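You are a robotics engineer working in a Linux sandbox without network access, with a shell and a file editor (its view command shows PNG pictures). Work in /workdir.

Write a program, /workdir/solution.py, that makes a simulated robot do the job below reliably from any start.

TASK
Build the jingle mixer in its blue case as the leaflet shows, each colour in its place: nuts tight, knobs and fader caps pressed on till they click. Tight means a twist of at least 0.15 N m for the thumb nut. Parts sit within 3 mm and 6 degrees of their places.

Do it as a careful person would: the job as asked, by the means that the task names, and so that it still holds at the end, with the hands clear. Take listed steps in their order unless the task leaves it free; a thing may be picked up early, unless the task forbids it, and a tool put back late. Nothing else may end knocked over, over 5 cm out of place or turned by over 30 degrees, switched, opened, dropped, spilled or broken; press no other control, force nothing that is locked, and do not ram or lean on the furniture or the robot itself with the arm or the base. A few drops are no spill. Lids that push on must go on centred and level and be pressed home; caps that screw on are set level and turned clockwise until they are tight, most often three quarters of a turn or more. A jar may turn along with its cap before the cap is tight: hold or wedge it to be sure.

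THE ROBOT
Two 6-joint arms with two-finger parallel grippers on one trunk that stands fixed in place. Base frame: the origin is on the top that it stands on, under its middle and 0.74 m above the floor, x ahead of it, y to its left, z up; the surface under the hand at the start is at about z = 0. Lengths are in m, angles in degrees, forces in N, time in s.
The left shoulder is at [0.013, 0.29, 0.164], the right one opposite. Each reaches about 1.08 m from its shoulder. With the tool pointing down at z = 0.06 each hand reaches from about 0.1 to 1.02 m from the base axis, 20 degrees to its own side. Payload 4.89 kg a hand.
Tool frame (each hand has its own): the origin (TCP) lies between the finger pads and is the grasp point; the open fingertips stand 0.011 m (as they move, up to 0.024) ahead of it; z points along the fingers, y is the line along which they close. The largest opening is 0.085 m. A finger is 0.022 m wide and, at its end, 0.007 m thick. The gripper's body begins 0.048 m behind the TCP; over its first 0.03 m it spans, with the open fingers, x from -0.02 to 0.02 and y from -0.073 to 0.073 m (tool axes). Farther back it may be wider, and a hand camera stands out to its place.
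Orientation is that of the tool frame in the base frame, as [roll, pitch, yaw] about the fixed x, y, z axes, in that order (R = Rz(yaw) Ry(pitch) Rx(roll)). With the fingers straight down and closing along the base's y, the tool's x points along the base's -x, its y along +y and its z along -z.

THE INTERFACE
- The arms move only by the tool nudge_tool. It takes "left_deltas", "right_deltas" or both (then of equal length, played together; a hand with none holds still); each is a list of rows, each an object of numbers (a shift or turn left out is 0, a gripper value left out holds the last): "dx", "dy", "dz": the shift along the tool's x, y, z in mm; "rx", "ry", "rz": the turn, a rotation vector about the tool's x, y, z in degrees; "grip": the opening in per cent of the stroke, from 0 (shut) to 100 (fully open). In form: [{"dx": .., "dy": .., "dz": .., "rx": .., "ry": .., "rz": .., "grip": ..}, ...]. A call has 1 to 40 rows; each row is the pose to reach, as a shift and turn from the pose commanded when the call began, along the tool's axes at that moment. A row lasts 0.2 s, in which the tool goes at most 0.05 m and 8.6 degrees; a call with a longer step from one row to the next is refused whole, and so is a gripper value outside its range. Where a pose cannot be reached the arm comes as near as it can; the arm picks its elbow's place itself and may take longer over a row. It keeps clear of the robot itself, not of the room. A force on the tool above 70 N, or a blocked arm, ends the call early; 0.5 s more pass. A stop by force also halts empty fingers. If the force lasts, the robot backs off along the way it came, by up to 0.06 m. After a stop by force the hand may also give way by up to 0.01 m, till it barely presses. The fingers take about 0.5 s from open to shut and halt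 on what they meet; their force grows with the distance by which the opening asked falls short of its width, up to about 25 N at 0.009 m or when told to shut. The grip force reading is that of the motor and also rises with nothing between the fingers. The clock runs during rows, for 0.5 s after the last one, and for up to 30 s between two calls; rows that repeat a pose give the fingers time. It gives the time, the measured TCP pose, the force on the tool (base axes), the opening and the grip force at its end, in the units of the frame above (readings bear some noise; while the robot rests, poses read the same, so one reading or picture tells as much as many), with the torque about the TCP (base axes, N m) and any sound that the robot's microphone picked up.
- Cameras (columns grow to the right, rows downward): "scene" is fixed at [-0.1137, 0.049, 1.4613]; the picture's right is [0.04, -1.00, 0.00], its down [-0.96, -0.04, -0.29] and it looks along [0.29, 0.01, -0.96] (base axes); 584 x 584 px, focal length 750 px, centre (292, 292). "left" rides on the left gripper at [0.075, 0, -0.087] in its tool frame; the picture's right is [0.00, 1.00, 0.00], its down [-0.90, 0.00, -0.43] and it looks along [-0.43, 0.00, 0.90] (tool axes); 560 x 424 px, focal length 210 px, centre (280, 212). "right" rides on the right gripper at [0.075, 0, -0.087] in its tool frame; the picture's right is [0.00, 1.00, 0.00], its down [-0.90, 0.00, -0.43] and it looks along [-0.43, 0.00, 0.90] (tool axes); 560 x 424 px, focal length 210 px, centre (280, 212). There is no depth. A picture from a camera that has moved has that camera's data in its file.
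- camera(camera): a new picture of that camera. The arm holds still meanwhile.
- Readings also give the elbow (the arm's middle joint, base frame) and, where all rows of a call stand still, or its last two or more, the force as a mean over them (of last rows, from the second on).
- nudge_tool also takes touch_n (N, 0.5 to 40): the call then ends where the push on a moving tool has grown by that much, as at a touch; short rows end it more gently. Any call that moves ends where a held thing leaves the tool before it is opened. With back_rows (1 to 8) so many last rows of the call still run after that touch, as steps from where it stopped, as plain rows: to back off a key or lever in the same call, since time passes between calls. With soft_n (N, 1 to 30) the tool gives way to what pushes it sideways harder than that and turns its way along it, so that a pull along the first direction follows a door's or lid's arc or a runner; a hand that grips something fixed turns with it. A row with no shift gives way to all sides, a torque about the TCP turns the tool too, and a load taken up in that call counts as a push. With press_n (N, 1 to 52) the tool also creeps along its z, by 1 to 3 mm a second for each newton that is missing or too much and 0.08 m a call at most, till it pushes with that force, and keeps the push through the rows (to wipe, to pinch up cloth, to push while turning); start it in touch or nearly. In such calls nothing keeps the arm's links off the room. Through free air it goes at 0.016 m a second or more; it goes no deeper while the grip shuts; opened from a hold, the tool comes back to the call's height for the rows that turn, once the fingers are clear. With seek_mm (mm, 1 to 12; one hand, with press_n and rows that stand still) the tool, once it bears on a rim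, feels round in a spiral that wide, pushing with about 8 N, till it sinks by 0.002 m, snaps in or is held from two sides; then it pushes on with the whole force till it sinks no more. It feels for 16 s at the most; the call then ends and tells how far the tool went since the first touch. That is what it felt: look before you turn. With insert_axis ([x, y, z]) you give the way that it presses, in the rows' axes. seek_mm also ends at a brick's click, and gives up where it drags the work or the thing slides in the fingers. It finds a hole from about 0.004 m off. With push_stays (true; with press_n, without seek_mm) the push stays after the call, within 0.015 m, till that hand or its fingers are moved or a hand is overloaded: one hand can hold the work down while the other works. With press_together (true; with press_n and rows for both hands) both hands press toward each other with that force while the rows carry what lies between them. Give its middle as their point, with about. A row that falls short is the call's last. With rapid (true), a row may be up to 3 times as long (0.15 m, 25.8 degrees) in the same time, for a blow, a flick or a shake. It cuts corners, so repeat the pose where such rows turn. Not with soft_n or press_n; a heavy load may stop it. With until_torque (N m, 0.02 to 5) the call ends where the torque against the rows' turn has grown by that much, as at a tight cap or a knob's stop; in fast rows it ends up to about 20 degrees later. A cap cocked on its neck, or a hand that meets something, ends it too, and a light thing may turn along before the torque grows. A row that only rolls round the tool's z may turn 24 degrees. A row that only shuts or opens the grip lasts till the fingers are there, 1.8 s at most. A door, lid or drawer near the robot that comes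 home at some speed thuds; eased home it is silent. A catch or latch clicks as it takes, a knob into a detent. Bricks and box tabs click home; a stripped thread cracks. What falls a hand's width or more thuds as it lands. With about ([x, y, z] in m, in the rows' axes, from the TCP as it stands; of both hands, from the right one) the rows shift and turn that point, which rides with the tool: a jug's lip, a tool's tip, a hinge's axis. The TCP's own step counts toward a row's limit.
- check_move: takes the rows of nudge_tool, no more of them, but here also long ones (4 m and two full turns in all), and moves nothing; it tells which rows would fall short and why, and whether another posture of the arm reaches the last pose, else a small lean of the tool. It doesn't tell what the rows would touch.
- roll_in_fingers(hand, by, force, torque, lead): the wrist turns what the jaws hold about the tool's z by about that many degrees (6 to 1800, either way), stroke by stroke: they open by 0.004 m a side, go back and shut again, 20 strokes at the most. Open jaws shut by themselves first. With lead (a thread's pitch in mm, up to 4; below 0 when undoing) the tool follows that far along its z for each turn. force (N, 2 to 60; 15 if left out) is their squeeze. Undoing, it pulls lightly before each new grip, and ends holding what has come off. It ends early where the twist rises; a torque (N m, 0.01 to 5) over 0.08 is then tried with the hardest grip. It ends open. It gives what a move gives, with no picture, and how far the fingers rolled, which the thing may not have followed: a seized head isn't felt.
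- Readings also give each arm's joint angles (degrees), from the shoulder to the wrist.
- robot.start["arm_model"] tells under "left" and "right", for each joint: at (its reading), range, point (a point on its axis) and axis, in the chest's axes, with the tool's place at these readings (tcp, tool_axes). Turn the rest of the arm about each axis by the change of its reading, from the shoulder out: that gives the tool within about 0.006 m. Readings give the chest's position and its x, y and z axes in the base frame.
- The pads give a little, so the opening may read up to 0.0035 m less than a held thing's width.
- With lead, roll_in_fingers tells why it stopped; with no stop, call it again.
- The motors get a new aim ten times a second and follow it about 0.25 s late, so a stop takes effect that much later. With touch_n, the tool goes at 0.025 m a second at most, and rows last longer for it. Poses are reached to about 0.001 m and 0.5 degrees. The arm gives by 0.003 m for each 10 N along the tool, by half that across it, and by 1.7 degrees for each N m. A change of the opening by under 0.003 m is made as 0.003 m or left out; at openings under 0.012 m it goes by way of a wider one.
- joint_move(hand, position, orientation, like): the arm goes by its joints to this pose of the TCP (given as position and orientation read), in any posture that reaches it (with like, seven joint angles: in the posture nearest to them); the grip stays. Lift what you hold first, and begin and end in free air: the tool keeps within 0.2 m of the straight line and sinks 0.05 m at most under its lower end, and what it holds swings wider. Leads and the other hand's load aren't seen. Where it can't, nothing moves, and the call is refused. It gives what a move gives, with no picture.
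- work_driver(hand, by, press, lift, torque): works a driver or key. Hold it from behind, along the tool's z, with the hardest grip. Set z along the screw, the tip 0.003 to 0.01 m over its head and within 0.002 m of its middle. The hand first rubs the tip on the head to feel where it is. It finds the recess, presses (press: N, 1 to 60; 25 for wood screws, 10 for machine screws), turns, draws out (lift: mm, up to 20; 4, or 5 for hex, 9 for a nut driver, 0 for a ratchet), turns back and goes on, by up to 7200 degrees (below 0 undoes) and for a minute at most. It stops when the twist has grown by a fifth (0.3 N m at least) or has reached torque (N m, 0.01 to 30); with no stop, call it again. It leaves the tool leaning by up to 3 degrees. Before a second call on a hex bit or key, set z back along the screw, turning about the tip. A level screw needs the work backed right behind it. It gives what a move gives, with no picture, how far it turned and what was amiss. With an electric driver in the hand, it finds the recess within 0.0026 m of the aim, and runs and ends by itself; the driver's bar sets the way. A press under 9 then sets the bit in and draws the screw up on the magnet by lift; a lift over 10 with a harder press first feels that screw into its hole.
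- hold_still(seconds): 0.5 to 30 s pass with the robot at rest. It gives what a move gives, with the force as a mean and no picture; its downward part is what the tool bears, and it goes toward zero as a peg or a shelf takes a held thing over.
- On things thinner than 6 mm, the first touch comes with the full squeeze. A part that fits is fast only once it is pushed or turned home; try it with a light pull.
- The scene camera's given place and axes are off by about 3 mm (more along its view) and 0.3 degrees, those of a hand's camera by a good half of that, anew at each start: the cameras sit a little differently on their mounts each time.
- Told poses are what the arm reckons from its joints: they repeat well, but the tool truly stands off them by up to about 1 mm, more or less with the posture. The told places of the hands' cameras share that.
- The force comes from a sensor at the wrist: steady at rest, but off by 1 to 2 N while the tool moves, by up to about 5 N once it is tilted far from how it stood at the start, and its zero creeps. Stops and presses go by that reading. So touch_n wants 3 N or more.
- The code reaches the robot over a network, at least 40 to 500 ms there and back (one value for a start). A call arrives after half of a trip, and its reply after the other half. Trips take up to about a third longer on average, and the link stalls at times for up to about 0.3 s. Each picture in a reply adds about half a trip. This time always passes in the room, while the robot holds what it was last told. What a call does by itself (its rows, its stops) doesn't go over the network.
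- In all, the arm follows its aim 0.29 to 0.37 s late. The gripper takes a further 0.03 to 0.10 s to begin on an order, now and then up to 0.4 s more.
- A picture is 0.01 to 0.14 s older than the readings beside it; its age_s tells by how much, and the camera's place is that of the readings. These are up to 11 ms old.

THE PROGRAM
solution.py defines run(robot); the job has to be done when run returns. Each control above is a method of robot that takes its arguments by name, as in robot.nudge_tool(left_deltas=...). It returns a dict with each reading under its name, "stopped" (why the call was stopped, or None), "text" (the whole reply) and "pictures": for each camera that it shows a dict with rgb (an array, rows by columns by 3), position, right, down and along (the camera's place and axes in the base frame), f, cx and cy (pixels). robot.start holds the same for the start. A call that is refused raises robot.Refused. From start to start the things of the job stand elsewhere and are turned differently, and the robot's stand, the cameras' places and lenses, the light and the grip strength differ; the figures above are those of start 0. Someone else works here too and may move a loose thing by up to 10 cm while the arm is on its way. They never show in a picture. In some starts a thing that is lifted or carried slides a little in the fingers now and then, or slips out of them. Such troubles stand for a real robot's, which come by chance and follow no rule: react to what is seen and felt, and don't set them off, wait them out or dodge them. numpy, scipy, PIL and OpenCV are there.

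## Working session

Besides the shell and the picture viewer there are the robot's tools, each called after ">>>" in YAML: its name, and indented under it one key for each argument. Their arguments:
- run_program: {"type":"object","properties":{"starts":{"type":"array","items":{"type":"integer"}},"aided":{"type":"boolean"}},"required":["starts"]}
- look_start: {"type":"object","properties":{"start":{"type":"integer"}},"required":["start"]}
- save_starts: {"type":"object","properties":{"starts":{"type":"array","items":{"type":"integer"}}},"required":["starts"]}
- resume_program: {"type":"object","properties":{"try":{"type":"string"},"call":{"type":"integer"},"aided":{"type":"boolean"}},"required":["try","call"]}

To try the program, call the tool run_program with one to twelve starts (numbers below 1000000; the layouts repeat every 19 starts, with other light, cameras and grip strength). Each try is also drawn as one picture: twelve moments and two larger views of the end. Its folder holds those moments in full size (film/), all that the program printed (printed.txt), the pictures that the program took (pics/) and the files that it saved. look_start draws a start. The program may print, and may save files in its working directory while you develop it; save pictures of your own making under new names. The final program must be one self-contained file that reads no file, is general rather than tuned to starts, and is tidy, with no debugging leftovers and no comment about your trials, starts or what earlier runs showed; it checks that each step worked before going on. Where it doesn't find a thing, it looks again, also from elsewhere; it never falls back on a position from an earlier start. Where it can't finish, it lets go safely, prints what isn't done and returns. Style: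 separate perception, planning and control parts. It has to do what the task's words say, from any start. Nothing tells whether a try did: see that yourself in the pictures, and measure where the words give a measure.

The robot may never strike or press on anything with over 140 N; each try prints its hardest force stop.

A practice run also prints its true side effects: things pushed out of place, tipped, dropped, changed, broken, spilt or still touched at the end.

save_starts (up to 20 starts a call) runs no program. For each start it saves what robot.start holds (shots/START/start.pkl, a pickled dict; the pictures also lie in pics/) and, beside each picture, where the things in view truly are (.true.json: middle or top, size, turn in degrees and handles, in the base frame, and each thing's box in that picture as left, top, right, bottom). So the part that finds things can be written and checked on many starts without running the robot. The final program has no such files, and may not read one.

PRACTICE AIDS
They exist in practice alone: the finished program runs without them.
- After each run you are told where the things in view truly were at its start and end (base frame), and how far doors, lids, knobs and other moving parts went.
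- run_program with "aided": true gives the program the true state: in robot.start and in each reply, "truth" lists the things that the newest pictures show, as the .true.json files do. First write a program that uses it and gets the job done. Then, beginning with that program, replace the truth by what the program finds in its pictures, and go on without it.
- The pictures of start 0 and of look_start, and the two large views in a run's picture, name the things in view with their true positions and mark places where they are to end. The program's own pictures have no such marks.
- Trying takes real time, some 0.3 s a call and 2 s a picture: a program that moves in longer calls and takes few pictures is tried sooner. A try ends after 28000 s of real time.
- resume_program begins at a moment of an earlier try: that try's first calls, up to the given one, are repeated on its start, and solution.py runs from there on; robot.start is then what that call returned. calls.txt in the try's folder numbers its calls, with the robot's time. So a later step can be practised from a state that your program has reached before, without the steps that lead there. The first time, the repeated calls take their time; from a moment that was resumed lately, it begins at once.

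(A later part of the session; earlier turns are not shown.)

```bash
cd /workdir; cat dev/p3a_reach.py dev/p3b_plans.py dev/p4a_control.py
```

```text
# ======================================================================================
# Planning
# ======================================================================================

TIP = 23.7
WRIST_BACK = 242.0
ROLL_LIMIT = 155.0
OPEN = 85.0
CARRY_Z = 115.0
FINGERS_DOWN = np.diag([-1.0, 1.0, -1.0])


def hand_pose(position, yaw=0.0, pitch=0.0):
    """Fingers down. At yaw 0 the camera is on the robot's side; pitch tips the fingers ahead."""
    return Pose(position, turn_z(yaw) @ rotation((0, -pitch, 0)) @ FINGERS_DOWN)


def hand_yaw(pose):
    R = pose.R @ FINGERS_DOWN
    return math.degrees(math.atan2(R[1, 0] - R[0, 1], R[0, 0] + R[1, 1]))


def backed(hand, distance):
    """The hand drawn back along its fingers."""
    return hand @ Pose((0, 0, -distance))


def backed_to(hand, z):
    return backed(hand, max(z - hand.p[2], 0) / abs(hand.R[2, 2]))


class Reach:
    """A rough model of one arm: which way it heads for a pose, and how its wrist must turn."""

    def __init__(self, model):
        points = 1000 * np.array(model["point"])
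        self.base = points[0, :2]
        self.offset = (points[5] - points[0]) @ model["axis"][1]

    def radius(self, pose):
        return norm(pose((0, 0, -WRIST_BACK))[:2] - self.base)

    def heading(self, pose):
        x, y = pose((0, 0, -WRIST_BACK))[:2] - self.base
        return math.degrees(math.atan2(y, x) - math.asin(np.clip(self.offset / math.hypot(x, y), -1, 1)))

    def roll(self, pose):
        return wrap(hand_yaw(pose) - self.heading(pose))

    def slack(self, pose):
        """How far the wrist is inside the ring that it can reach."""
        least = np.interp(pose.p[2], (30, 120), (250, 215))
        return min(self.radius(pose) - least, 890 - self.radius(pose))

    def likely(self, pose):
        return self.slack(pose) > 0 and abs(self.roll(pose)) < ROLL_LIMIT + 8

    def between(self, start, end, fractions, about):
        """Poses on the way. The point `about` goes straight, and the wrist turns the way that its range allows."""
        yaws = [self.heading(pose) + self.roll(pose) for pose in (start, end)]
        leans = [rotation_vector(turn_z(-yaw) @ pose.R @ FINGERS_DOWN) for yaw, pose in zip(yaws, (start, end))]
        ends = np.c_[[start(about), end(about)], leans, yaws]
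        return [Pose(mix[:3], turn_z(mix[6]) @ rotation(mix[3:6]) @ FINGERS_DOWN) @ Pose(np.negative(about))
                for mix in ends[0] + np.outer(fractions, ends[1] - ends[0])]

    def path(self, poses, step, turn, about=(0, 0, 0)):
        """The way through the poses, cut into steps no longer than the given ones."""
        path = []
        for start, end in itertools.pairwise(poses):
            rough = self.between(start, end, np.linspace(0, 1, 9), about)
            need = 8 * max(max(a.distance(b) / step, a.angle(b) / turn) for a, b in itertools.pairwise(rough))
            count = max(1, math.ceil(need))
            path += self.between(start, end, np.arange(1, count + 1) / count, about)
        return path


@dataclass
class Block:
    """A box or an upright cylinder, placed by the middle of its foot."""
    pose: Pose
    size: tuple
    is_round: bool = False


def part_block(part):
    return Block(part.pose, part.kind.size, not part.kind.symmetry)


def wall_blocks(frame, size, height, thickness):
    length, width = size
    return [Block(frame @ Pose.flat(0, (across - thickness) / 2 * side, 0), (along, thickness, height))
            for frame, along, across in ((frame, length, width), (frame @ Pose.flat(0, 0, 0, 90), width, length))
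            for side in (-1, 1)]


def mixer_blocks(bench):
    def standing(spots, size, is_round=False):
        return [Block(bench.deck @ Pose.flat(*spot, 0), size, is_round) for spot in spots]

    blocks = wall_blocks(bench.deck, CASE_SIZE, RIM_Z, 4) + [part_block(part) for part in bench.fitted()]
    blocks += standing(STUDS, (6, 6, STUD_Z), True) + standing(SHAFTS, (6, 6, SHAFT_Z), True)
    blocks += standing(LEVERS, (5, 9, LEVER_Z))
    if bench.top is PANEL:
        handles = standing([(-HANDLE_U, 0), (HANDLE_U, 0)], (*HANDLE_SIZE[:2], PANEL_Z + HANDLE_SIZE[2]))
        return blocks + handles + standing([(0, 0)], (*PANEL_SIZE, PANEL_Z))
    blocks += standing([(u, SLOT_V) for u in COLUMNS], (12, 52, BOARD_Z + 9)) + standing(SHAFTS, (16, 16, BOARD_Z + 10))
    return blocks + standing([METER], (46, 20, BOARD_Z + 18)) + standing([(0, 0)], (*BOARD_SIZE, BOARD_Z))


class Obstacles:
    """All that the hands must keep clear of, but for one part."""

    def __init__(self, bench, bases, but=None):
        blocks = [Block(Pose((0, 0, -100)), (4000, 4000, 100)),
                  Block(bench.leaflet @ Pose((0, LEAFLET_SIZE[1] / 2, -100)), (*np.add(LEAFLET_SIZE, 14), 105))]
        blocks += [Block(Pose((0, 0, 0)), size, True) for size in ((96, 96, 45), (72, 72, 900))]
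        blocks += [Block(Pose((*base, 0)), (170, 170, 240), True) for base in bases]
        blocks += mixer_blocks(bench) + [part_block(part) for part in bench.loose if part is not but]
        if bench.tray:
            blocks += [Block(bench.tray, (*TRAY_SIZE, TRAY_FLOOR_Z))]
            blocks += wall_blocks(bench.tray, TRAY_SIZE, TRAY_RIM_Z, 4)
        self.middles = np.array([block.pose((0, 0, block.size[2] / 2)) for block in blocks])[:, None]
        self.axes = np.array([block.pose.R for block in blocks])
        self.halves = np.array([block.size for block in blocks])[:, None] / 2
        self.radii = self.halves[..., 0] * [[block.is_round] for block in blocks]

    def clearance(self, points):
        return self.clearances(points).min()

    def clearances(self, points):
        """How far the points are from each of the blocks."""
        excess = abs((points - self.middles) @ self.axes) - self.halves
        flat = excess[..., :2] + self.radii[..., None]
        side = norm(np.maximum(flat, 0)) + np.minimum(flat.max(-1), 0) - self.radii
        return np.maximum(side, excess[..., 2]).min(1)


def hand_points(opening, narrowest=None):
    """Points on the hand, in its own axes, with the fingers anywhere between the two openings."""
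    inner = (opening if narrowest is None else narrowest) / 2
    fingers = [(x, side * y, TIP - height)
               for height, thickness in ((0, 7), (5, 9), (10, 12), (15, 14), (30, 20), (45, 32), (70, 45))
               for y in np.linspace(inner, opening / 2 + thickness, 5 if height == 0 else 2)
               for x in (-11, -4, 4, 11) for side in (-1, 1)]
    camera = list(itertools.product((55, 100), (-25, 25), (-70, -120)))
    return np.vstack([fingers, camera, ring(48, -90), ring(48, -150), ring(60, -200), ring(60, -290)])


PINCH = 7.0
TIP_HEIGHT = {PAD: 10.0, NUT: 4.0, KNOB: 6.5, CAP: 4.5}


@dataclass
class Grasp:
    """Where the hand takes a part, how the part then sits in it, and whether it can be fitted like that."""
    hand: Pose
    hold: Pose
    width: float
    leeway: float
    opening: float
    direct: bool
    merit: float


# From plain to awkward: the leans, sideways offsets, extra heights, skews and spare openings to try.
GRASP_STYLES = (((0,), (0,), (0,), (0,), (14, 7)),
                ((0,), (0, -3.5, 3.5, -7, 7), (0, 3), (0,), (14, 7)),
                ((-15, 15), (0, -5, 5), (1, 4), (0,), (14, 7)),
                ((-30, 30, -42, 42), (0,), (3, 6), (0, -25, 25), (14, 7)))


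def grasps_in_style(part, pitch, offset, rise, skew, play):
    """The grasps of one style all round a part. Fingers that come askew may turn it square as they shut."""
    kind = part.kind
    if skew and not kind.symmetry:
        return
    for turn in range(0, 360, 90 if kind.symmetry else 15):
        pinch = hand_pose(part.pose((0, 0, TIP_HEIGHT[kind] + rise + PINCH)), part.pose.yaw + turn + skew, pitch)
        hand = pinch @ Pose((offset, 0, PINCH - TIP))
        gripped = part.pose @ Pose.flat(0, 0, 0, skew if kind.symmetry else turn)
        width = kind.size[1 if turn % 180 == 0 else 0]
        direct = pitch == 0 and width == kind.size[0] and abs(offset) <= (0 if kind is NUT else 4)
        yield Grasp(hand, hand.inverse() @ gripped, width, 3 + abs(skew) / 4, width + play + abs(skew) / 3, direct,
                    play / 7 + 2 * direct - abs(pitch) / 12 - abs(skew) / 25)


@dataclass(eq=False)
class Plate:
    """The board or the panel: its height in the case, and where and how wide the fingers take it."""
    thing: Large
    z: float
    grips: list
    width: float
    fingertips_down: bool

    def lies_flat(self, pose):
        return pose([(*stud, 0) for stud in STUDS])[:, 2].max() < self.z + 1.8


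BOARD_PLATE = Plate(BOARD, BOARD_Z, [backed(hand_pose((*SHAFTS[5], 11.5 - pitch / 7), yaw, pitch), TIP)
                                     for yaw in (90, 45, 135, -90) for pitch in (0, -12, -24)], 6, False)
PANEL_PLATE = Plate(PANEL, PANEL_Z, [hand_pose((u, v, TIP), yaw) for u in (HANDLE_U, -HANDLE_U)
                                     for v, yaw in ((18, 90), (-18, -90))], 10, True)
PLATE_OUTLINE = Edges.rectangle((0, 0), PANEL_SIZE, 0, LUMA, pitch=20).points
PLATE_CARRY_Z = 80.0


class Planner:
    """Chooses grasps, routes and spots for one arm."""

    def __init__(self, bench, reach, bases):
        self.bench, self.reach, self.bases = bench, reach, bases

    def obstacles(self, but=None):
        return Obstacles(self.bench, self.bases, but)

    def routes(self, start, goal, opening):
        """Ways from above the start to above the goal, the shortest first."""
        obstacles, points = self.obstacles(), hand_points(opening, 0)
        ends = [backed_to(pose, CARRY_Z) for pose in (start, goal)]
        axes = [ends[0].R, self.reach.between(*ends, [0.5], (0, 0, 0))[0].R, ends[1].R]
        hubs = [Pose((self.bench.deck.p[0] + x, y, CARRY_Z + 15), R)
                for x in (-60, 30, 100) for y in (-260, -150, -60) for R in axes]
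        hubs.sort(key=lambda hub: sum(max(hub.distance(end), 5 * hub.angle(end)) for end in ends))
        at_start, at_goal = (obstacles.clearances(end(points)) - 3 for end in ends)
        room = np.minimum(at_start, at_goal.clip(0, 22))
        slack = min(15, *(self.reach.slack(end) - 3 for end in ends))
        for route in [ends] + [[ends[0], hub, ends[1]] for hub in hubs]:
            if all(self.reach.slack(pose) > slack and (obstacles.clearances(pose(points)) > room).all()
                   for pose in self.reach.path(route, 30, 15)):
                yield route

    def grasps(self, part):
        """Grasps of a loose part, the best first: from straight above if it can be, else leaning."""
        obstacles = self.obstacles(but=part)
        for styles in GRASP_STYLES:
            rated = []
            for grasp in (grasp for style in itertools.product(*styles) for grasp in grasps_in_style(part, *style)):
                hand = grasp.hand
                if self.reach.likely(hand):
                    room = obstacles.clearance(hand(hand_points(grasp.opening, grasp.width)))
                    side_room = obstacles.clearance(hand(hand_points(grasp.opening + 8) * (1.3, 1, 1)))
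                    merit = (min(room, 3) + min(side_room, 3) / 2 + grasp.merit
                             + min(self.reach.slack(hand), 30) / 12 - abs(hand_yaw(hand) - 20) / 90)
                    if room > 1.2 and obstacles.clearance(backed_to(hand, CARRY_Z)(hand_points(grasp.width))) > 2:
                        rated.append((merit, grasp))
            chosen = []
            for _, grasp in sorted(rated, key=lambda pair: -pair[0]):
                if len(chosen) < 8 and all(grasp.hand.angle(other.hand) > 10 for other in chosen):
                    chosen.append(grasp)
                    yield grasp

    def turns(self, place, hold):
        """The turns in which a held part can go to its place, the best first."""
        obstacles = self.obstacles()
        points = hand_points(place.kind.size[0] + 6)[:, None] + oblong(5, 5) @ np.eye(2, 3)

        def merit(turn):
            hand = self.bench.seat(place, turn) @ hold.inverse()
            camera_aside = norm((hand((75, 0, 0)) - self.bench.deck.p)[:2])
            cramped = place.kind is NUT and self.reach.roll(hand) < -20
            return (min(obstacles.clearance(hand(points.reshape(-1, 3))), 2) - camera_aside / 50
                    - abs(hand_yaw(hand) - 20) / 120 - 10 * cramped - 100 * (not self.reach.likely(hand)))

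        return sorted(range(0, 360, int(place.kind.symmetry or 15)), key=merit, reverse=True)[:4]

    def rests(self, part, hand):
        """Hand poses that stand a held part upright on a free spot, the best first."""
        obstacles = self.obstacles()
        upright = (hand @ part.pose).levelled()
        rated = []
        for x, y in itertools.product(range(160, 520, 20), range(-400, 0, 20)):
            z = self.bench.support((x, y, 0))
            if z in (0, TRAY_FLOOR_Z) and self.reach.slack(hand_pose((x, y, 30))) > 40:
                room = sum(obstacles.clearance(ring(radius, z + 5, 24) + (x, y, 0)) > 3 for radius in range(0, 56, 7))
                behind = max(x + 60 - self.bench.leaflet.p[0], 0)
                rated += [(room - norm(hand.p[:2] - (x, y)) / 300 - behind / 15, (x, y, z))] * bool(room > 4)
        for _, point in sorted(rated, reverse=True)[:6]:
            for turn in (0, -45, 45, -90, 90, 180):
                rest = Pose.flat(*point, upright.yaw + turn) @ part.pose.inverse()
                if self.reach.likely(rest) and obstacles.clearance(rest.raised(4)(hand_points(40))) > 2:
                    yield rest

    def lowest_spin(self, hand, opening):
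        """The lowest height at which the hand can turn all the way round, here."""
        obstacles = self.obstacles()
        points = np.vstack([hand_pose(hand.p * (1, 1, 0), yaw)(hand_points(opening)) for yaw in range(0, 360, 15)])
        heights = np.arange(PANEL_Z + TIP + TIP_HEIGHT[NUT], hand.p[2], 0.5)
        return next((z for z in heights if obstacles.clearance(points + z * UP) > 1.5), hand.p[2])

    def plate_lift(self, pose):
        """The poses by which a plate is lifted: first out from under the arm's shoulder, then up."""
        outward = pose(PLATE_OUTLINE)[:, :2] - self.reach.base
        nearest = outward[norm(outward).argmin()]
        clear = pose.shifted((*unit(nearest) * max(100 - norm(nearest), 0), 9))
        return [pose.raised(4), clear, clear.at_height(PLATE_CARRY_Z)]

    def plate_grips(self, plate, pose):
        """The grips by which the plate can be taken to the case, the best first."""
        start, rated = self.plate_lift(pose)[-1].levelled(), []
        for grip in plate.grips:
            plan = self.reach.likely(pose @ grip) and self.plate_route(start, self.bench.deck, grip.inverse())
            if plan:
                rated.append((plan[1] + (180 - grip.tilt) / 2 - min(self.reach.slack(pose @ grip), 25) / 2, grip))
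        return [grip for _, grip in sorted(rated, key=lambda pair: pair[0])]

    def plate_route(self, start, goal, hold):
        """The poses by which a held plate comes from its start to beside its goal, and their cost; or None."""
        obstacles = self.obstacles()
        outline = hold(PLATE_OUTLINE)
        points = np.vstack([hand_points(30, 0), outline])
        beside = Pose((max(goal.p[0], 320), goal.p[1] + 290, start.p[2]), goal.R)
        spots = [(self.bench.deck.p[0] + x, y, start.p[2]) for y in (450, 550, 650) for x in (140, 200)]
        for stops in [[]] + [[Pose(spot, start.R), Pose(spot, goal.R)] for spot in spots]:
            route = [pose @ hold.inverse() for pose in (start, *stops, beside, goal.at_height(start.p[2]))]
            path = route[:1] + self.reach.path(route, 30, 10, hold.p)
            rolls = [self.reach.roll(pose) for pose in path]
            farthest = max(self.bench.leaflet.p[0] + 180, route[0](outline)[:, 0].max() + 2)
            room = min(15, obstacles.clearance(route[0](points)) - 2)
            if abs(np.diff(rolls)).max() < 90 and all(
                    self.reach.likely(pose) and pose(outline)[:, 0].max() < farthest
                    and obstacles.clearance(pose(points)) > room for pose in path):
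                return [start, *stops, beside], len(path)
        return None


# ======================================================================================
# Control
# ======================================================================================

class Rig:
    """The robot, with its newest readings and the number of clicks that it has heard."""

    def __init__(self, robot):
        self.robot = robot
        self.readings = robot.start
        self.clicks = 0
        self.left, self.right = Arm(self, "left"), Arm(self, "right")

    def call(self, control, **arguments):
        try:
            self.readings = getattr(self.robot, control)(**arguments)
        except self.robot.Refused as refusal:
            raise Setback(f"the robot refused a move: {refusal}") from refusal
        self.clicks += any(line.startswith("heard") and ("snap" in line or "click" in line)
                           for line in self.readings["text"].splitlines())
        return self.readings


class Arm:
    """One arm with its gripper and camera. aim is the pose that it was last told to reach."""

    def __init__(self, rig, side):
        self.rig, self.side = rig, side
        self.reach = Reach(rig.robot.start["arm_model"][side])
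        self.aim = self.pose
        self.mount = np.zeros(6)

    def reading(self, name):
        return np.array(self.rig.readings[f"{self.side}_{name}"], float)

    @property
    def pose(self):
        axes = Rotation.from_euler("xyz", self.reading("orientation"), degrees=True)
        return Pose(1000 * self.reading("position"), axes.as_matrix())

    @property
    def opening(self):
        return 1000 * float(self.reading("gripper_width"))

    def look(self):
        picture = self.rig.robot.camera(camera=self.side)["pictures"][self.side]
        return View(picture, self.opening, self.mount)

    def rows(self, path, grip=None):
        rows = []
        for pose in path:
            step = self.aim.inverse() @ pose
            row = dict(zip(("dx", "dy", "dz", "rx", "ry", "rz"), map(float, (*step.p, *rotation_vector(step.R)))))
            rows.append(row if grip is None else {**row, "grip": float(100 * grip / OPEN)})
        return rows

    def reaches(self, *poses, grip=None):
        rows = self.rows(self.reach.path([self.aim, *poses], 120, 45), grip)
        try:
            return "fall short" not in self.rig.robot.check_move(**{f"{self.side}_deltas": rows})["text"]
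        except self.rig.robot.Refused:
            return False

    def nudge(self, rows, end, **options):
        """Runs rows that lead to the pose `end`. Returns why they were stopped, or None."""
        reply = self.rig.call("nudge_tool", **{f"{self.side}_deltas": rows}, **options)
        stop = reply["stopped"] or ("out of reach" if "out of reach" in reply["text"] else None)
        self.aim = self.pose if stop or "press_n" in options else end
        return stop

    def follow(self, path, grip=None, **options):
        """Runs the path, one pose a row. Returns why it was stopped, or None."""
        stop = None
        while path and not stop:
            count = next((i for i, pose in enumerate(path) if i == 40 or self.aim.angle(pose) > 170), len(path))
            stop = self.nudge(self.rows(path[:count], grip), path[count - 1], **options)
            path = path[count:]
        return stop

    def glide(self, path, grip=None):
        """Runs a path through free air and comes to rest."""
        stop = self.follow(path + path[-1:], grip)
        if stop:
            raise Setback(f"the {self.side} arm was stopped: {stop}")
        if self.aim.distance(self.pose) > 0.9 or self.aim.angle(self.pose) > 0.45:
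            self.aim = self.pose

    def move(self, *poses, step=40.0, turn=8.0, grip=None, about=(0, 0, 0)):
        self.glide(self.reach.path([self.aim, *poses], step, turn, about), grip)

    def line_up(self, pose):
        """Moves to a pose near by, and makes up for what the arm then misses it by."""
        self.move(pose, step=8, turn=3)
        miss = (self.pose.p - pose.p) * (1, 1, 0)
        if norm(miss) > 0.6:
            self.aim = self.pose
            self.move(pose.raised(2), pose.shifted(miss / 2))
            self.aim = pose

    def feel(self, pose, step, grip=None):
        """Moves towards the pose till something is touched. Tells whether it was."""
        return bool(self.follow(self.reach.path([self.aim, pose], step, 4), grip, touch_n=4.5))

    def press(self, force, rows=3, **options):
        self.follow([self.aim] * rows, press_n=force, insert_axis=(-UP @ self.aim.R).tolist(), **options)

    def grip(self, opening):
        self.follow([self.aim] * 2, min(opening, OPEN))

    def roll(self, angle, step, sink=0.0, openings=None, **options):
        """Turns clockwise about the fingers' own axis, with the grip set to two openings before and after."""
        count = max(1, math.ceil(abs(angle) / step))
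        rows = [{"rz": float(angle * k / count), "dz": float(sink * k / count)} for k in range(1, count + 1)]
        if openings:
            before, after = ({"grip": float(100 * opening / OPEN)} for opening in openings)
            rows = [before, *rows, {**rows[-1], **after}]
        return self.nudge(rows, self.aim @ Pose.flat(0, 0, sink, angle), **options)
```

```bash
cd /workdir; cat dev/p4b_skills.py
```

```text
class Worker:
    """What both arms can do."""

    def __init__(self, arm, bench):
        self.arm, self.bench = arm, bench
        self.planner = Planner(bench, arm.reach, [arm.rig.left.reach.base, arm.rig.right.reach.base])
        self.view = None

    def rise(self, z=CARRY_Z, grip=None):
        if self.arm.aim.p[2] < z - 1:
            self.arm.move(backed_to(self.arm.aim, z), step=20, grip=grip)

    def search(self, thing, viewpoints, heights=(None,)):
        """Looks for a large thing from one viewpoint after another."""
        for viewpoint in viewpoints:
            self.arm.move(viewpoint, grip=OPEN)
            self.view = self.arm.look()
            for z in heights:
                pose = thing.find(self.view, z)
                if pose:
                    return pose
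        raise Setback(f"the {thing.name} was not found")

    def calibrate(self):
        """Finds the case, and from it how the camera sits on this hand. Returns the case's pose."""
        side = -np.sign(self.arm.reach.base[1])
        case = self.search(CASE, CASE_VIEWPOINTS)
        views = []
        for offset, yaw, pitch in (((0, -60 * side, 200), 0, 0), ((0, 0, 130), -60 * side, 0), ((0, 0, 130), 0, -20),
                                   ((-30, 40 * side, 120), 0, 20), ((0, 0, 130), 100 * side, 0)):
            self.arm.move(hand_pose(case.at_height(0).p + offset, yaw, pitch))
            views.append(self.arm.look())
        mount, case = calibrate_mount(views, CASE.edges, case)
        if not all(CASE.refine(view, case) for view in views):
            raise Setback("the case moved while it was measured")
        self.arm.mount = mount
        return case


CASE_VIEWPOINTS = [hand_pose(point) for point in ((330, 70, 260), (330, -20, 280), (330, 160, 280), (260, 70, 300))]
PLATE_VIEWPOINTS = [hand_pose(point) for point in
                    ((340, 420, 240), (540, 420, 280), (440, 420, 320), (400, 560, 300), (540, 560, 300),
                     (330, 280, 300))]
SAGS = [(0, 0, 0), (6, 0, 0), (-6, 0, 0)] + [(0, side * angle, 0) for angle in (7, 15, 24) for side in (-1, 1)]


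class PlateLayer(Worker):
    """Lays the board and the panel on the studs, with the left arm.

    `hold` is a held plate's pose in the hand's axes, and `trail` the poses by which it has come."""

    def __init__(self, arm, bench):
        super().__init__(arm, bench)
        self.hold = None
        self.trail = []

    def come(self):
        self.arm.move(hand_pose((380, 400, max(self.arm.aim.p[2], 250))), grip=OPEN)

    def park(self):
        self.rise(150)
        self.come()
        self.arm.move(hand_pose((193, 840, 350), 60))

    def find(self, plate):
        viewpoints = PLATE_VIEWPOINTS[plate is PANEL_PLATE:] + PLATE_VIEWPOINTS[:1] + CASE_VIEWPOINTS[:1]
        return self.search(plate.thing, viewpoints, (RACK_Z, 3, 42))

    def choose_grip(self, plate, pose):
        for grip in self.planner.plate_grips(plate, pose):
            if self.arm.reaches(backed_to(pose @ grip, 200), pose @ grip):
                return grip
        raise Setback(f"the {plate.thing.name} cannot be carried from where it lies")

    def pick(self, plate):
        arm = self.arm
        pose = self.find(plate)
        grip = self.choose_grip(plate, pose)
        arm.move(backed_to(pose @ grip, 200), backed(pose @ grip, 70), grip=plate.width + 18)
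        pose = plate.thing.track(arm.look(), pose)
        if not pose:
            raise Setback(f"the {plate.thing.name} is no longer where it was")
        hand = pose @ grip
        arm.move(backed(hand, 28), step=15)
        if arm.feel(backed(hand, 4 * plate.fingertips_down), 5):
            raise Setback(f"the fingers met something over the {plate.thing.name}")
        if plate.fingertips_down:
            arm.feel(backed(hand, -2), 1)
        arm.grip(0)
        self.hold, self.trail = arm.pose.inverse() @ pose, self.planner.plate_lift(pose)
        self.check_grip(plate)
        self.carry(*self.trail, step=8)

    def check_grip(self, plate):
        if abs(self.arm.opening - plate.width) > 3.5:
            raise Setback(f"the {plate.thing.name} is not in the fingers")

    def measure_hold(self, plate):
        """Sees how the plate hangs in the fingers now. Returns its pose."""
        self.check_grip(plate)
        view, guess = self.arm.look(), self.arm.pose @ self.hold
        fits = (fit_edges([view], plate.thing.edges, self.arm.pose @ Pose((0, 0, 0), rotation(sag)) @ self.hold, FREE,
                          (12, 8, 5, 3, 2, 1.5))
                for sag in SAGS)
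        pose = next((fit.pose for fit in fits if plate.thing.trusts(fit)), None) or plate.thing.find(view, guess.p[2])
        if not pose:
            raise Setback(f"the {plate.thing.name} has slid in the fingers")
        self.hold = self.arm.pose.inverse() @ pose
        return pose

    def bring(self, plate):
        """Carries the plate to beside the case."""
        start = self.measure_hold(plate).levelled().at_height(PLATE_CARRY_Z)
        plan = self.planner.plate_route(start, self.bench.deck, self.hold)
        if not plan:
            raise Setback(f"there is no way to the case with the {plate.thing.name}")
        self.carry(*plan[0])
        self.trail += plan[0]

    def carry(self, *poses, step=22.0, turn=6.0):
        self.arm.move(*(pose @ self.hold.inverse() for pose in poses), step=step, turn=turn, about=self.hold.p)

    def lay(self, plate, case):
        """Lowers the plate on the studs. Tells whether it went down; if not, it is lifted again."""
        arm = self.arm
        self.carry(case.raised(PLATE_CARRY_Z))
        self.measure_hold(plate)
        self.carry(case.raised(SHAFT_Z + 10), step=8, turn=3)
        self.measure_hold(plate)
        arm.line_up(case.raised(SHAFT_Z + 6) @ self.hold.inverse())
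        for attempt in range(3):
            if attempt:
                arm.press(8, seek_mm=2 + attempt)
            arm.feel(arm.aim.raised(plate.z - 2.5 - (arm.pose @ self.hold).p[2]), 2)
            pose = self.measure_hold(plate)
            if plate.lies_flat(pose):
                return True
        arm.move(arm.aim.raised(PLATE_CARRY_Z - pose.p[2]), step=6)
        return False

    def release(self):
        self.arm.grip(self.arm.opening + 12)
        self.hold = None
        self.rise(130)

    def is_laid(self, plate, case):
        for offset in ((40, 0, 150), (20, 30, 180)):
            self.arm.move(hand_pose(case.p + offset), grip=OPEN)
            pose = plate.thing.track(self.arm.look(), case.raised(plate.z))
            if pose and plate.lies_flat(pose) and pose.angle(case) < 5:
                return True
        return False

    def find_case(self):
        """The case's pose, or None if it is covered. With the board in, the mean of both, as the panel fits both."""
        try:
            case = self.search(CASE, [hand_pose(self.bench.deck.p + (40, 0, 170)), *CASE_VIEWPOINTS]).at_height(0)
        except Setback:
            return None
        board = self.bench.top is BOARD and LAID_BOARD.refine(self.view, case.raised(BOARD_Z))
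        if board:
            return Pose.flat(*(case.p + board.p)[:2] / 2, 0, case.yaw + wrap(board.yaw - case.yaw) / 2)
        return case

    def let_go(self):
        """Takes what the hand may still hold back to where it came from."""
        if self.hold and self.arm.opening > 3:
            pose = self.arm.pose @ self.hold
            self.carry(pose.at_height(PLATE_CARRY_Z), *reversed(self.trail), step=15, turn=4)
            self.arm.feel(self.trail[0].at_height(0) @ self.hold.inverse(), 3)
        if self.hold:
            self.release()
        self.rise(130)


PART_VIEWPOINTS = [((90, -270, 200), 0), ((-30, -230, 190), 0), ((-130, -200, 190), 90),
                   ((170, -400, 200), 0), ((-220, -230, 200), 120), ((30, -380, 170), 60), ((-110, -60, 170), 90),
                   ((70, -170, 150), -40), ((-80, -260, 150), 160), ((20, -260, 140), 90), ((30, 0, 170), 0),
                   ((-110, 110, 170), 90), ((30, 180, 200), 60)]
NUT_OPENING = 33.0


class Fitter(Worker):
    """Fetches the small parts and fits them, with the right arm. `held` is a part in the hand's axes."""

    def __init__(self, arm, bench):
        super().__init__(arm, bench)
        self.held = None
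        self.strength = 25.0
        self.misses = []

    def travel(self, goal, *further, grip=None):
        """Goes up, across and down to the goal, if it and the further poses can be reached. Tells whether."""
        arm = self.arm
        routes = itertools.islice(self.planner.routes(arm.aim, goal, grip or arm.opening), 3)
        route = next((route for route in routes if arm.reaches(*route, goal, *further, grip=grip)), None)
        if route:
            legs = (([arm.aim, route[0]], 20), (route, 42), ([route[-1], goal], 16))
            arm.glide([pose for poses, step in legs for pose in arm.reach.path(poses, step, 8.2)], grip)
        return route is not None

    def park(self):
        """Waits aside, with the camera on the case."""
        self.rise()
        self.arm.move(hand_pose((self.bench.deck.p[0] + 50, -200, 200), 40), hand_pose((380, -380, 260), 100, 20),
                      grip=OPEN)

    def read_leaflet(self):
        x, y, _ = self.bench.deck.p
        self.bench.leaflet = self.search(LEAFLET, [hand_pose((x + dx, y + dy, 220), 0, 30)
                                                   for dx, dy in ((40, -130), (0, -60), (20, -220), (0, 40))])
        for offset in ((-65, 0, 75), (-50, 25, 80), (-80, -30, 90)):
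            self.arm.move(hand_pose(self.bench.leaflet(PLAN_MIDDLE) + offset, 0, 30))
            view = self.arm.look()
            self.bench.leaflet = LEAFLET.track(view, self.bench.leaflet) or self.bench.leaflet
            plan = read_plan(view, self.bench.leaflet)
            if plan:
                return plan
        raise Setback("the colours in the leaflet could not be read")

    def views_round(self, viewpoints):
        """Looks at the loose parts from one viewpoint after another."""
        for offset, yaw in viewpoints:
            viewpoint = hand_pose(self.bench.deck.p + offset, yaw)
            outward = unit(np.r_[viewpoint.p[:2] - self.arm.reach.base, 0])
            if self.travel(viewpoint.shifted(outward * max(20 - self.arm.reach.slack(viewpoint), 0)), grip=OPEN):
                view = self.arm.look()
                tray = self.bench.tray
                tray = tray and TRAY.refine(view, tray) or TRAY.find(view) or tray
                self.bench.tray = tray and tray.at_height(0)
                yield self.bench.note_parts(view)

    def survey(self):
        list(self.views_round(PART_VIEWPOINTS[:3]))

    def find_deck(self):
        """Looks at the mixer from above."""
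        self.travel(hand_pose(self.bench.deck.p + (40, 0, 150)), grip=OPEN)
        if not self.bench.note_deck(self.arm.look()):
            thing, z = (PANEL, PANEL_Z) if self.bench.top is PANEL else (CASE, RIM_Z)
            self.bench.deck = self.search(thing, CASE_VIEWPOINTS, (z,)).levelled().at_height(0)

    def locate(self, kind, colour):
        views = self.views_round(PART_VIEWPOINTS)
        while not self.bench.stock(kind, colour):
            if next(views, None) is None:
                raise Setback(f"no {colour} {kind.name} was found")
        return max(self.bench.stock(kind, colour), key=lambda part: part.quality - part.pose.distance(self.arm.aim) / 900)

    def keeps_missing(self, hand, allowed=1):
        return sum(hand.distance(miss) < 8 and hand.angle(miss) < 10 for miss in self.misses) > allowed

    def approach(self, kind, colour):
        """Brings the hand over a part of this sort. Returns the part, as seen from there, and its grasp."""
        for _ in range(6):
            part = self.locate(kind, colour)
            grasp = next((grasp for grasp in self.planner.grasps(part) if not self.keeps_missing(grasp.hand)
                          and self.travel(backed(grasp.hand, 42), grasp.hand, grip=max(grasp.opening, 45))), None)
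            if grasp:
                seen = [other for other in self.bench.note_parts(self.arm.look())
                        if (other.kind, other.colour) == (kind, colour) and other.pose.distance(part.pose) < 10]
                for other in seen:
                    for better in self.planner.grasps(other):
                        if better.hand.angle(grasp.hand) < 25:
                            return other, better
                self.misses.append(grasp.hand)
            self.bench.forget(part)
        raise Setback(f"the hand could not get at a {colour} {kind.name}")

    def pick(self, kind, colour):
        """Takes up a part. Tells whether it sits in the fingers so that it can be fitted."""
        arm = self.arm
        part, grasp = self.approach(kind, colour)
        self.misses.append(grasp.hand)
        arm.move(backed(grasp.hand, kind.height), step=15, grip=grasp.opening)
        self.bench.forget(part)
        if arm.feel(grasp.hand, 5) and arm.pose.distance(grasp.hand) > 2:
            raise Setback(f"the fingers met something beside the {kind.name}")
        arm.grip(0)
        if abs(arm.opening - grasp.width) > grasp.leeway:
            raise Setback(f"the fingers missed the {kind.name}")
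        self.misses.clear()
        self.strength = float(arm.reading("finger_force"))
        self.held = replace(part, pose=Pose(arm.pose.inverse()(part.pose.p) * (1, 0, 1), grasp.hold.R))
        return grasp.direct

    def put_down(self):
        """Stands the held part on a free spot."""
        arm, part = self.arm, self.held
        for rest in self.planner.rests(part, arm.aim):
            if not self.keeps_missing(rest, 0) and self.travel(rest.raised(35), rest):
                arm.feel(rest.raised(-8), 3.5)
                if self.foot_height() < (rest @ part.pose).p[2] + 11:
                    self.bench.loose.append(replace(part, pose=rest @ part.pose))
                    return self.release(12)
                self.misses.append(rest)
        raise Setback(f"there is no free spot for the {part.kind.name}")

    def release(self, play):
        self.arm.grip(self.arm.opening + play)
        self.held = None
        self.rise()

    def let_go(self):
        if self.held and self.arm.opening > 8:
            self.put_down()
        else:
            self.release(8)

    def offer(self, place):
        """Carries the held part over its place and lowers it till it bears."""
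        arm, bench = self.arm, self.bench
        drop = ENTRY_Z[place.kind] - SEAT_Z[place.kind]

        def hand(turn):
            return bench.seat(place, turn) @ self.held.pose.inverse()

        turn = next((turn for turn in self.planner.turns(place, self.held.pose)
                     if self.travel(hand(turn).raised(drop + 16), hand(turn))), None)
        if turn is None:
            raise Setback(f"the place of the {place.kind.name} is out of reach")
        view = arm.look()
        if abs(held_shift(view.within(arm.pose), self.held)) > 2.7 and place.attempts % 3:
            raise Setback(f"the {place.kind.name} has slid in the fingers")
        if not bench.note_deck(view):
            raise Setback("the mixer is no longer where it was")
        arm.line_up(hand(turn).raised(drop + 6))
        arm.feel(hand(turn).raised(-2), 1.7 if drop < 9 else 2.2)

    def foot_height(self):
        return (self.arm.pose @ self.held.pose).p[2]

    def sink(self, z, force, least_drop):
        """Presses, and then feels round, till the held part's foot is below z or has dropped. Tells whether."""
        z = max(z, self.foot_height() - least_drop)
        for options in ({"rows": 5}, {"seek_mm": 3}):
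            if self.foot_height() > z:
                self.arm.press(force, **options)
        return self.foot_height() <= z

    def seat_pad(self):
        """A pad that will not sink may be in already, and low in the fingers. It is let go, and the camera tells."""
        self.sink(SEAT_Z[PAD] + 1.5, 7, 2.6)
        self.release(5)

    def press_on(self, place):
        """Presses a knob or cap on till it clicks; from above, if it only slides in the fingers."""
        arm, clicks = self.arm, self.arm.rig.clicks
        if not self.sink(ENTRY_Z[place.kind] - 4, 10, 5) and arm.rig.clicks == clicks:
            raise Setback(f"the {place.kind.name} did not go on")
        if arm.rig.clicks == clicks:
            arm.press(25, rows=5)
        top = (arm.pose @ self.held.pose).at_height(SEAT_Z[place.kind] + place.kind.height)
        self.release(8)
        if arm.rig.clicks == clicks:
            hand = Pose(top.p + TIP * UP, arm.aim.R)
            arm.move(hand.raised(14), step=10, grip=0)
            arm.feel(hand.raised(-2), 2.5)
            arm.press(32, rows=7)
            is_home = arm.pose.p[2] < hand.p[2] + 0.5
            self.rise(grip=45)
            if arm.rig.clicks == clicks and not is_home:
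                raise Setback(f"the {place.kind.name} did not click")

    def squeeze(self, force):
        """The opening to ask for, to grip a nut with about this force."""
        return NUT.size[0] - 9 * force / self.strength

    def screw_down(self):
        """Runs the held nut down in light, quick strokes, then tries it and nips it up with a firm grip."""
        arm = self.arm
        if not self.sink(STUD_Z - 1.5, 8, 2.2):
            raise Setback("the nut did not go on its stud")
        lowest = self.planner.lowest_spin(arm.pose, NUT_OPENING)

        def regrip(roll, force):
            sink = min(arm.pose.p[2] - lowest - 0.9, 0)
            arm.roll(arm.reach.roll(arm.pose) - roll, 23.8, sink, (NUT_OPENING, self.squeeze(force)))
            if abs(arm.opening - NUT.size[0]) > 1.6:
                raise Setback("the nut is not on its stud")

        arm.grip(self.squeeze(15))
        for _ in range(14):
            angle = arm.reach.roll(arm.pose) + ROLL_LIMIT
            if arm.roll(angle, 23.8, angle / 360, until_torque=0.11):
                regrip(max(arm.reach.roll(arm.pose), -40), 30)
                if arm.roll(70, 5, until_torque=0.18):
                    arm.roll(30, 5)
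                    return self.release(8)
            regrip(ROLL_LIMIT, 15)
        raise Setback("the nut did not get tight")

    def fit(self, place):
        place.attempts += 1
        for _ in range(3):
            if self.pick(place.kind, place.colour):
                break
            self.put_down()
        else:
            raise Setback(f"the {place.kind.name} could not be gripped squarely")
        self.offer(place)
        if place.kind is PAD:
            self.seat_pad()
        elif place.kind is NUT:
            self.screw_down()
        else:
            self.press_on(place)
        self.confirm(place)

    def confirm(self, place):
        """Looks whether the part sits in its place; if it does not seem to, also from other sides."""
        for yaw in (None, 0, 90, 170):
            if yaw is None or self.travel(hand_pose(self.bench.seat(place).at_height(CARRY_Z).p, yaw), grip=OPEN):
                view = self.arm.look()
                if self.bench.note_deck(view) and self.bench.note_place(view, place):
                    return
        raise Setback(f"the {place.kind.name} does not sit in its place")
```

```bash
cd /workdir; cat dev/p5_job.py dev/dbg.py dev/ed.py dev/mk.sh dev/sm.sh dev/x_drop.py tmp/chk.py; ls runs | tail -15
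```

```text
# ======================================================================================
# The job
# ======================================================================================

class Job:
    """The leaflet's steps, in their order."""

    def __init__(self, robot):
        self.rig, self.bench = Rig(robot), Bench()
        self.layer = PlateLayer(self.rig.left, self.bench)
        self.fitter = Fitter(self.rig.right, self.bench)

    def steps(self):
        return [("reading the leaflet and finding the parts", self.prepare),
                ("the circuit board", lambda: self.lay(BOARD_PLATE)),
                ("the jingle pads", lambda: self.fit_all(PAD)),
                ("the front panel", lambda: self.lay(PANEL_PLATE)),
                ("the thumb nuts", lambda: self.fit_all(NUT)),
                ("the knobs", lambda: self.fit_all(KNOB)),
                ("the fader caps", lambda: self.fit_all(CAP))]

    @staticmethod
    def persist(action, *remedies, attempts=6):
        """Does the action; after a setback, first the remedies and then the action again."""
        for attempt in range(attempts):
            try:
                for remedy in remedies if attempt else ():
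                    remedy()
                return action()
            except Setback as setback:
                print(f"Setback: {setback}.")
                if attempt == attempts - 1:
                    raise

    def prepare(self):
        for worker in (self.layer, self.fitter):
            worker.rise(345)
        self.layer.park()
        self.rig.right.move(hand_pose((330, -150, 345)))
        self.bench.deck = self.persist(self.fitter.calibrate, attempts=3)
        plan = {NUT: NUT.colours * len(STUDS), **self.persist(self.fitter.read_leaflet, attempts=2)}
        self.bench.places = [Place(kind, colour, spot)
                             for kind, spots in ((PAD, FRAMES), (NUT, STUDS), (KNOB, SHAFTS), (CAP, LEVERS))
                             for spot, colour in zip(spots, plan[kind])]
        self.persist(self.fitter.survey, attempts=2)

    def lay(self, plate):
        self.fitter.park()
        self.layer.come()
        if plate is BOARD_PLATE:
            self.persist(self.layer.calibrate, attempts=3)
        self.persist(lambda: self.try_to_lay(plate), self.layer.let_go)
        self.bench.top = plate.thing
        self.layer.park()
        self.persist(self.fitter.find_deck, attempts=2)

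    def try_to_lay(self, plate):
        """The left hand measures the case. While it fetches the plate, the right one watches that the case stays."""
        layer, bench = self.layer, self.bench
        case = layer.find_case()
        bench.deck = case or bench.deck
        before = case and CASE.track(self.rig.right.look(), case, FLAT)
        layer.pick(plate)
        layer.bring(plate)
        after = case and CASE.track(self.rig.right.look(), before or case, FLAT)
        if not after or after.distance(before or case) > (2 if before else 6) or after.angle(case) > 2:
            self.fitter.find_deck()
            self.fitter.park()
        case = bench.deck
        if not (layer.lay(plate, case) or layer.lay(plate, case)):
            raise Setback(f"the {plate.thing.name} did not go down on the studs")
        layer.release()
        if not layer.is_laid(plate, case):
            raise Setback(f"the {plate.thing.name} does not lie flat in its place")

    def fit_all(self, kind):
        for place in self.bench.places:
            if place.kind is kind:
                self.persist(lambda: self.fitter.fit(place), self.fitter.let_go, self.fitter.find_deck)

    def withdraw(self):
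        for action in (self.fitter.let_go, self.layer.let_go, lambda: self.fitter.rise(200)):
            try:
                action()
            except Setback as setback:
                print(f"While letting go: {setback}.")


def run(robot):
    job = Job(robot)
    steps = job.steps()
    try:
        while steps:
            steps[0][1]()
            steps.pop(0)
        print("The mixer is built.")
    except Setback as setback:
        print(f"Stopped, because {setback}. Not done: {'; '.join(name for name, _ in steps)}.")
    job.withdraw()

import pickle, time
np.set_printoptions(suppress=True, linewidth=200, precision=2)
_STD = ('t:', 'head pan', 'left_', 'right_', 'chest', 'left joints', 'right joints')
_N = [0]; _T0 = time.time()
_LOG = open('log.txt', 'w')
def log(*a): print(*a, file=_LOG, flush=True)
def ps(p): return f'{p.p.round(1)} yaw {p.yaw:.2f} tilt {p.tilt:.2f}'
def hs(p): return f'{p.p.round(1)} yaw {hand_yaw(p):.1f} lean {np.degrees(p.R[:2,2]).round(1)}'
class _Spy:
    def __init__(s, robot):
        s._r = robot; s.start = robot.start; s.Refused = robot.Refused; s.last = robot.start; s.truth = []
        if 'left_position' not in s.start: s.start = robot.hold_still(seconds=0.5); _N[0] += 1
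        if 'arm_model' not in s.start:
            s.start = dict(s.start, arm_model={h: dict(point=[[.06, k*.42, 0]]+[[.5, k*(.42-.1336), 0]]*6, axis=[[0, 1, 0]]*7) for h, k in (('left', 1), ('right', -1))})
    def __getattr__(s, name):
        def f(**kw):
            _N[0] += 1
            r = getattr(s._r, name)(**kw)
            if name == 'camera':
                c = kw['camera']; s.truth = r.get('truth', [])
                m = getattr(_RIG[0], c).mount if c != 'scene' else None
                pickle.dump(dict(r, read={k: v for k, v in s.last.items() if k not in ('pictures', 'truth')}, mount=m), open(f'v{_N[0]:03d}.pkl', 'wb'))
                log(_N[0], 'camera', c)
            elif name == 'check_move': log(_N[0], 'check', r['text'][:110])
            else:
                s.last = r
                h = kw.get('hand') or ('left' if 'left_deltas' in kw else 'right')
                P = Pose(1000*np.array(r[h+'_position']), Rotation.from_euler('xyz', r[h+'_orientation'], degrees=True).as_matrix())
                ex = [l.replace("the force on the tool changed by as much as was asked; the commanded pose now lies on the row's line, as far along as the tool got",'TOUCH').replace('stopped in row','stop') for l in r['text'].split('\n') if not l.startswith(_STD)]
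                log(_N[0], f"t{r['t']:.0f}/{time.time()-_T0:.0f}", h[0], name[:5], {k: v for k, v in kw.items() if 'deltas' not in k and k != 'hand'} or '', hs(P), 'F', r[h+'_force'], 'T', r[h+'_wrist_torque'], 'w', round(1000*r[h+'_gripper_width'], 1), r[h+'_finger_force'], ex or '')
            return r
        return f
_RIG = [None]
_init = Rig.__init__
def _new(s, robot): _RIG[0] = s; _init(s, _Spy(robot))
Rig.__init__ = _new
def truth(*names):
    T = [t for t in _RIG[0].robot.truth if any(n in t['name'] for n in names)]
    for t in T: log('   true', t['name'], t['centre'], t['yaw'], t['tilt'], t['foot_top_z'])
    return T
import builtins
def print(*a, **k):
    builtins.print(*a, **k)
    if 'file' not in k: log('##', *a)
def _wrap(cls, name, show):
    f = getattr(cls, name) if cls else globals()[name]
    def g(*a, **k):
        r = f(*a, **k)
        try: log('  >', name, show(a, r))
        except Exception as e: log('  > logerr', name, e)
        return r
    if cls: setattr(cls, name, g)
    else: globals()[name] = g
def _near(p):
    T = [t for t in _RIG[0].robot.truth if norm(1000*np.array(t['centre'][:2])-p[:2]) < 12]
    return [(t['name'], t['centre'][:2], t['yaw'], t['tilt'], t['foot_top_z']) for t in T]
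_wrap(None, 'calibrate_mount', lambda a, r: r[0])
def _inhand(part):
    H = _RIG[0].right.pose
    return [((H.inverse()(1000*np.array(t['centre']))-part.middle).round(1), t['tilt']) for t in _RIG[0].robot.truth if norm(H.inverse()(1000*np.array(t['centre']))-part.middle) < 16]
_wrap(None, 'held_shift', lambda a, r: (a[1].kind.name, a[1].pose.p, round(r, 1), _inhand(a[1])))
_wrap(Bench, 'note_deck', lambda a, r: (r, ps(a[0].deck)))
_wrap(Bench, 'note_parts', lambda a, r: (len(r), len(a[0].loose)))
_wrap(Bench, 'note_place', lambda a, r: (r, (lambda s: (lambda p: (p.pose.p-s.p, round(p.pose.angle(s), 1), round(p.quality, 2), _near(s.p)))(fit_part(a[1], a[2].kind, a[2].colour, s)))(a[0].seat(a[2]))))
_wrap(Fitter, 'approach', lambda a, r: (r[0].colour, r[0].kind.name, ps(r[0].pose), round(r[0].quality, 2), r[1].direct, _near(r[0].pose.p)))
_wrap(Fitter, 'offer', lambda a, r: (round(a[0].foot_height(), 1), ((a[0].arm.pose @ a[0].held.pose).p - a[0].bench.seat(a[1]).p)))
_wrap(PlateLayer, 'measure_hold', lambda a, r: (ps(r), _near(r.p)))
_wrap(Worker, 'search', lambda a, r: (a[1].name, ps(r)))
np.set_printoptions(legacy='1.25')
def sub(f,a,b):
    f='/workdir/dev/'+f; s=open(f).read(); assert s.count(a)==1,(f,a,s.count(a)); open(f,'w').write(s.replace(a,b))
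def between(f,a,z,b):
    "replace from marker a up to (not including) marker z"
    f='/workdir/dev/'+f; s=open(f).read(); assert s.count(a)==1,(f,a,s.count(a)); i=s.index(a); j=s.index(z,i+1) if z else len(s); open(f,'w').write(s[:i]+b+s[j:])
#!/bin/sh
cd /workdir; cat dev/p[0-9]*.py dev/dbg.py "$@" > solution.py
#!/bin/sh
# sm.sh run pattern : summary lines
cd /workdir; d=$(ls -dt runs/${1:-*}*/ | head -1); grep -E "${2:-^  >|^##}" $d/log.txt | sed 's/array//g; s/.head pan, tilt: \[[^]]*\].,\?//; s/ \[\]//; s/ T \[[^]]*\]//; s/nudge//; s/lean \[[^]]*\] //; s/, .insert_axis.: \[[^]]*\]//; s/; the commanded pose is now the measured one//; s/ tilt 0.00//; s/  */ /g' | cut -c1-${3:-170}

def run(robot):
    job = Job(robot); job.prepare(); f = job.fitter; arm = f.arm; b = job.bench
    rng = np.random.default_rng(int(abs(arm.mount[0])*1e4))
    for kind, colour in [(CAP,'blue'),(KNOB,'red'),(NUT,'ochre'),(PAD,'orange'),(KNOB,'yellow'),(CAP,'yellow'),(NUT,'ochre'),(PAD,'white'),(KNOB,'blue'),(PAD,'green')]:
        try:
            f.pick(kind, colour)
            rest = next(r for r in f.planner.rests(f.held, arm.aim) if f.travel(backed_to(r, CARRY_Z)))
            d = np.r_[rng.normal(0, 12, 2), 0]; w = arm.opening
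            rows = arm.rows([arm.aim.shifted(d*k) for k in (-1, -1, 0, 1, 1)])
            rows[1]['grip'] = 100*(w+4)/OPEN
            arm.nudge(rows, arm.aim.shifted(d)); f.held = None
            arm.move(hand_pose(rest.at_height(130).p), grip=OPEN)
            b.note_parts(arm.look())
            print('dropped', colour, kind.name, 'at', rest.p.round(), [(t['name'], t['centre'], t['tilt']) for t in _RIG[0].robot.truth if t['tilt'] > 3 and 'panel' not in t['name']])
        except Setback as s:
            print(s); f.let_go()
    list(f.views_round(PART_VIEWPOINTS[:3]))
import sys,glob,re
nums=lambda s:[float(x) for x in re.findall(r'-?\d+\.?\d*',s)]
for d in sorted(glob.glob(f'/workdir/runs/{sys.argv[1]}*')):
    L=open(d+'/log.txt').read().split('\n')
    heard=[re.search(r"heard[^']*",l).group(0) for l in L if 'heard' in l]
    nuts=[]
    for i,l in enumerate(L):
        if "'until_torque': 0.18" in l and 'stop' in l:
            nuts.append((nums(l[l.find(' T ['):])[2],nums(L[i+1][L[i+1].find(' T ['):])[2]))
    force=max(nums(l[l.find('] w '):])[1] for l in L if ' r nudge' in l)
    other=set(h[6:60] for h in heard if 'snap' not in h and 'click' not in h)
    print(d.split('/')[-1],'clicks',sum('snap' in h or 'click' in h for h in heard),'seeks',sum('seek_mm' in l for l in L),'p25',sum("'press_n': 25" in l for l in L),'p32',sum("'press_n': 32" in l for l in L),'grip',force,'nuts',' '.join(f'{a:.2f}/{b:.2f}' for a,b in nuts),'NO',sum('note_place (False' in l for l in L),other or '')
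031_start60
031_start63
031_start65
032_start54
032_start56
032_start57
032_start64
032_start65
032_start67
032_start68
032_start69
032_start70
032_start79
032_start82
032_start90
```

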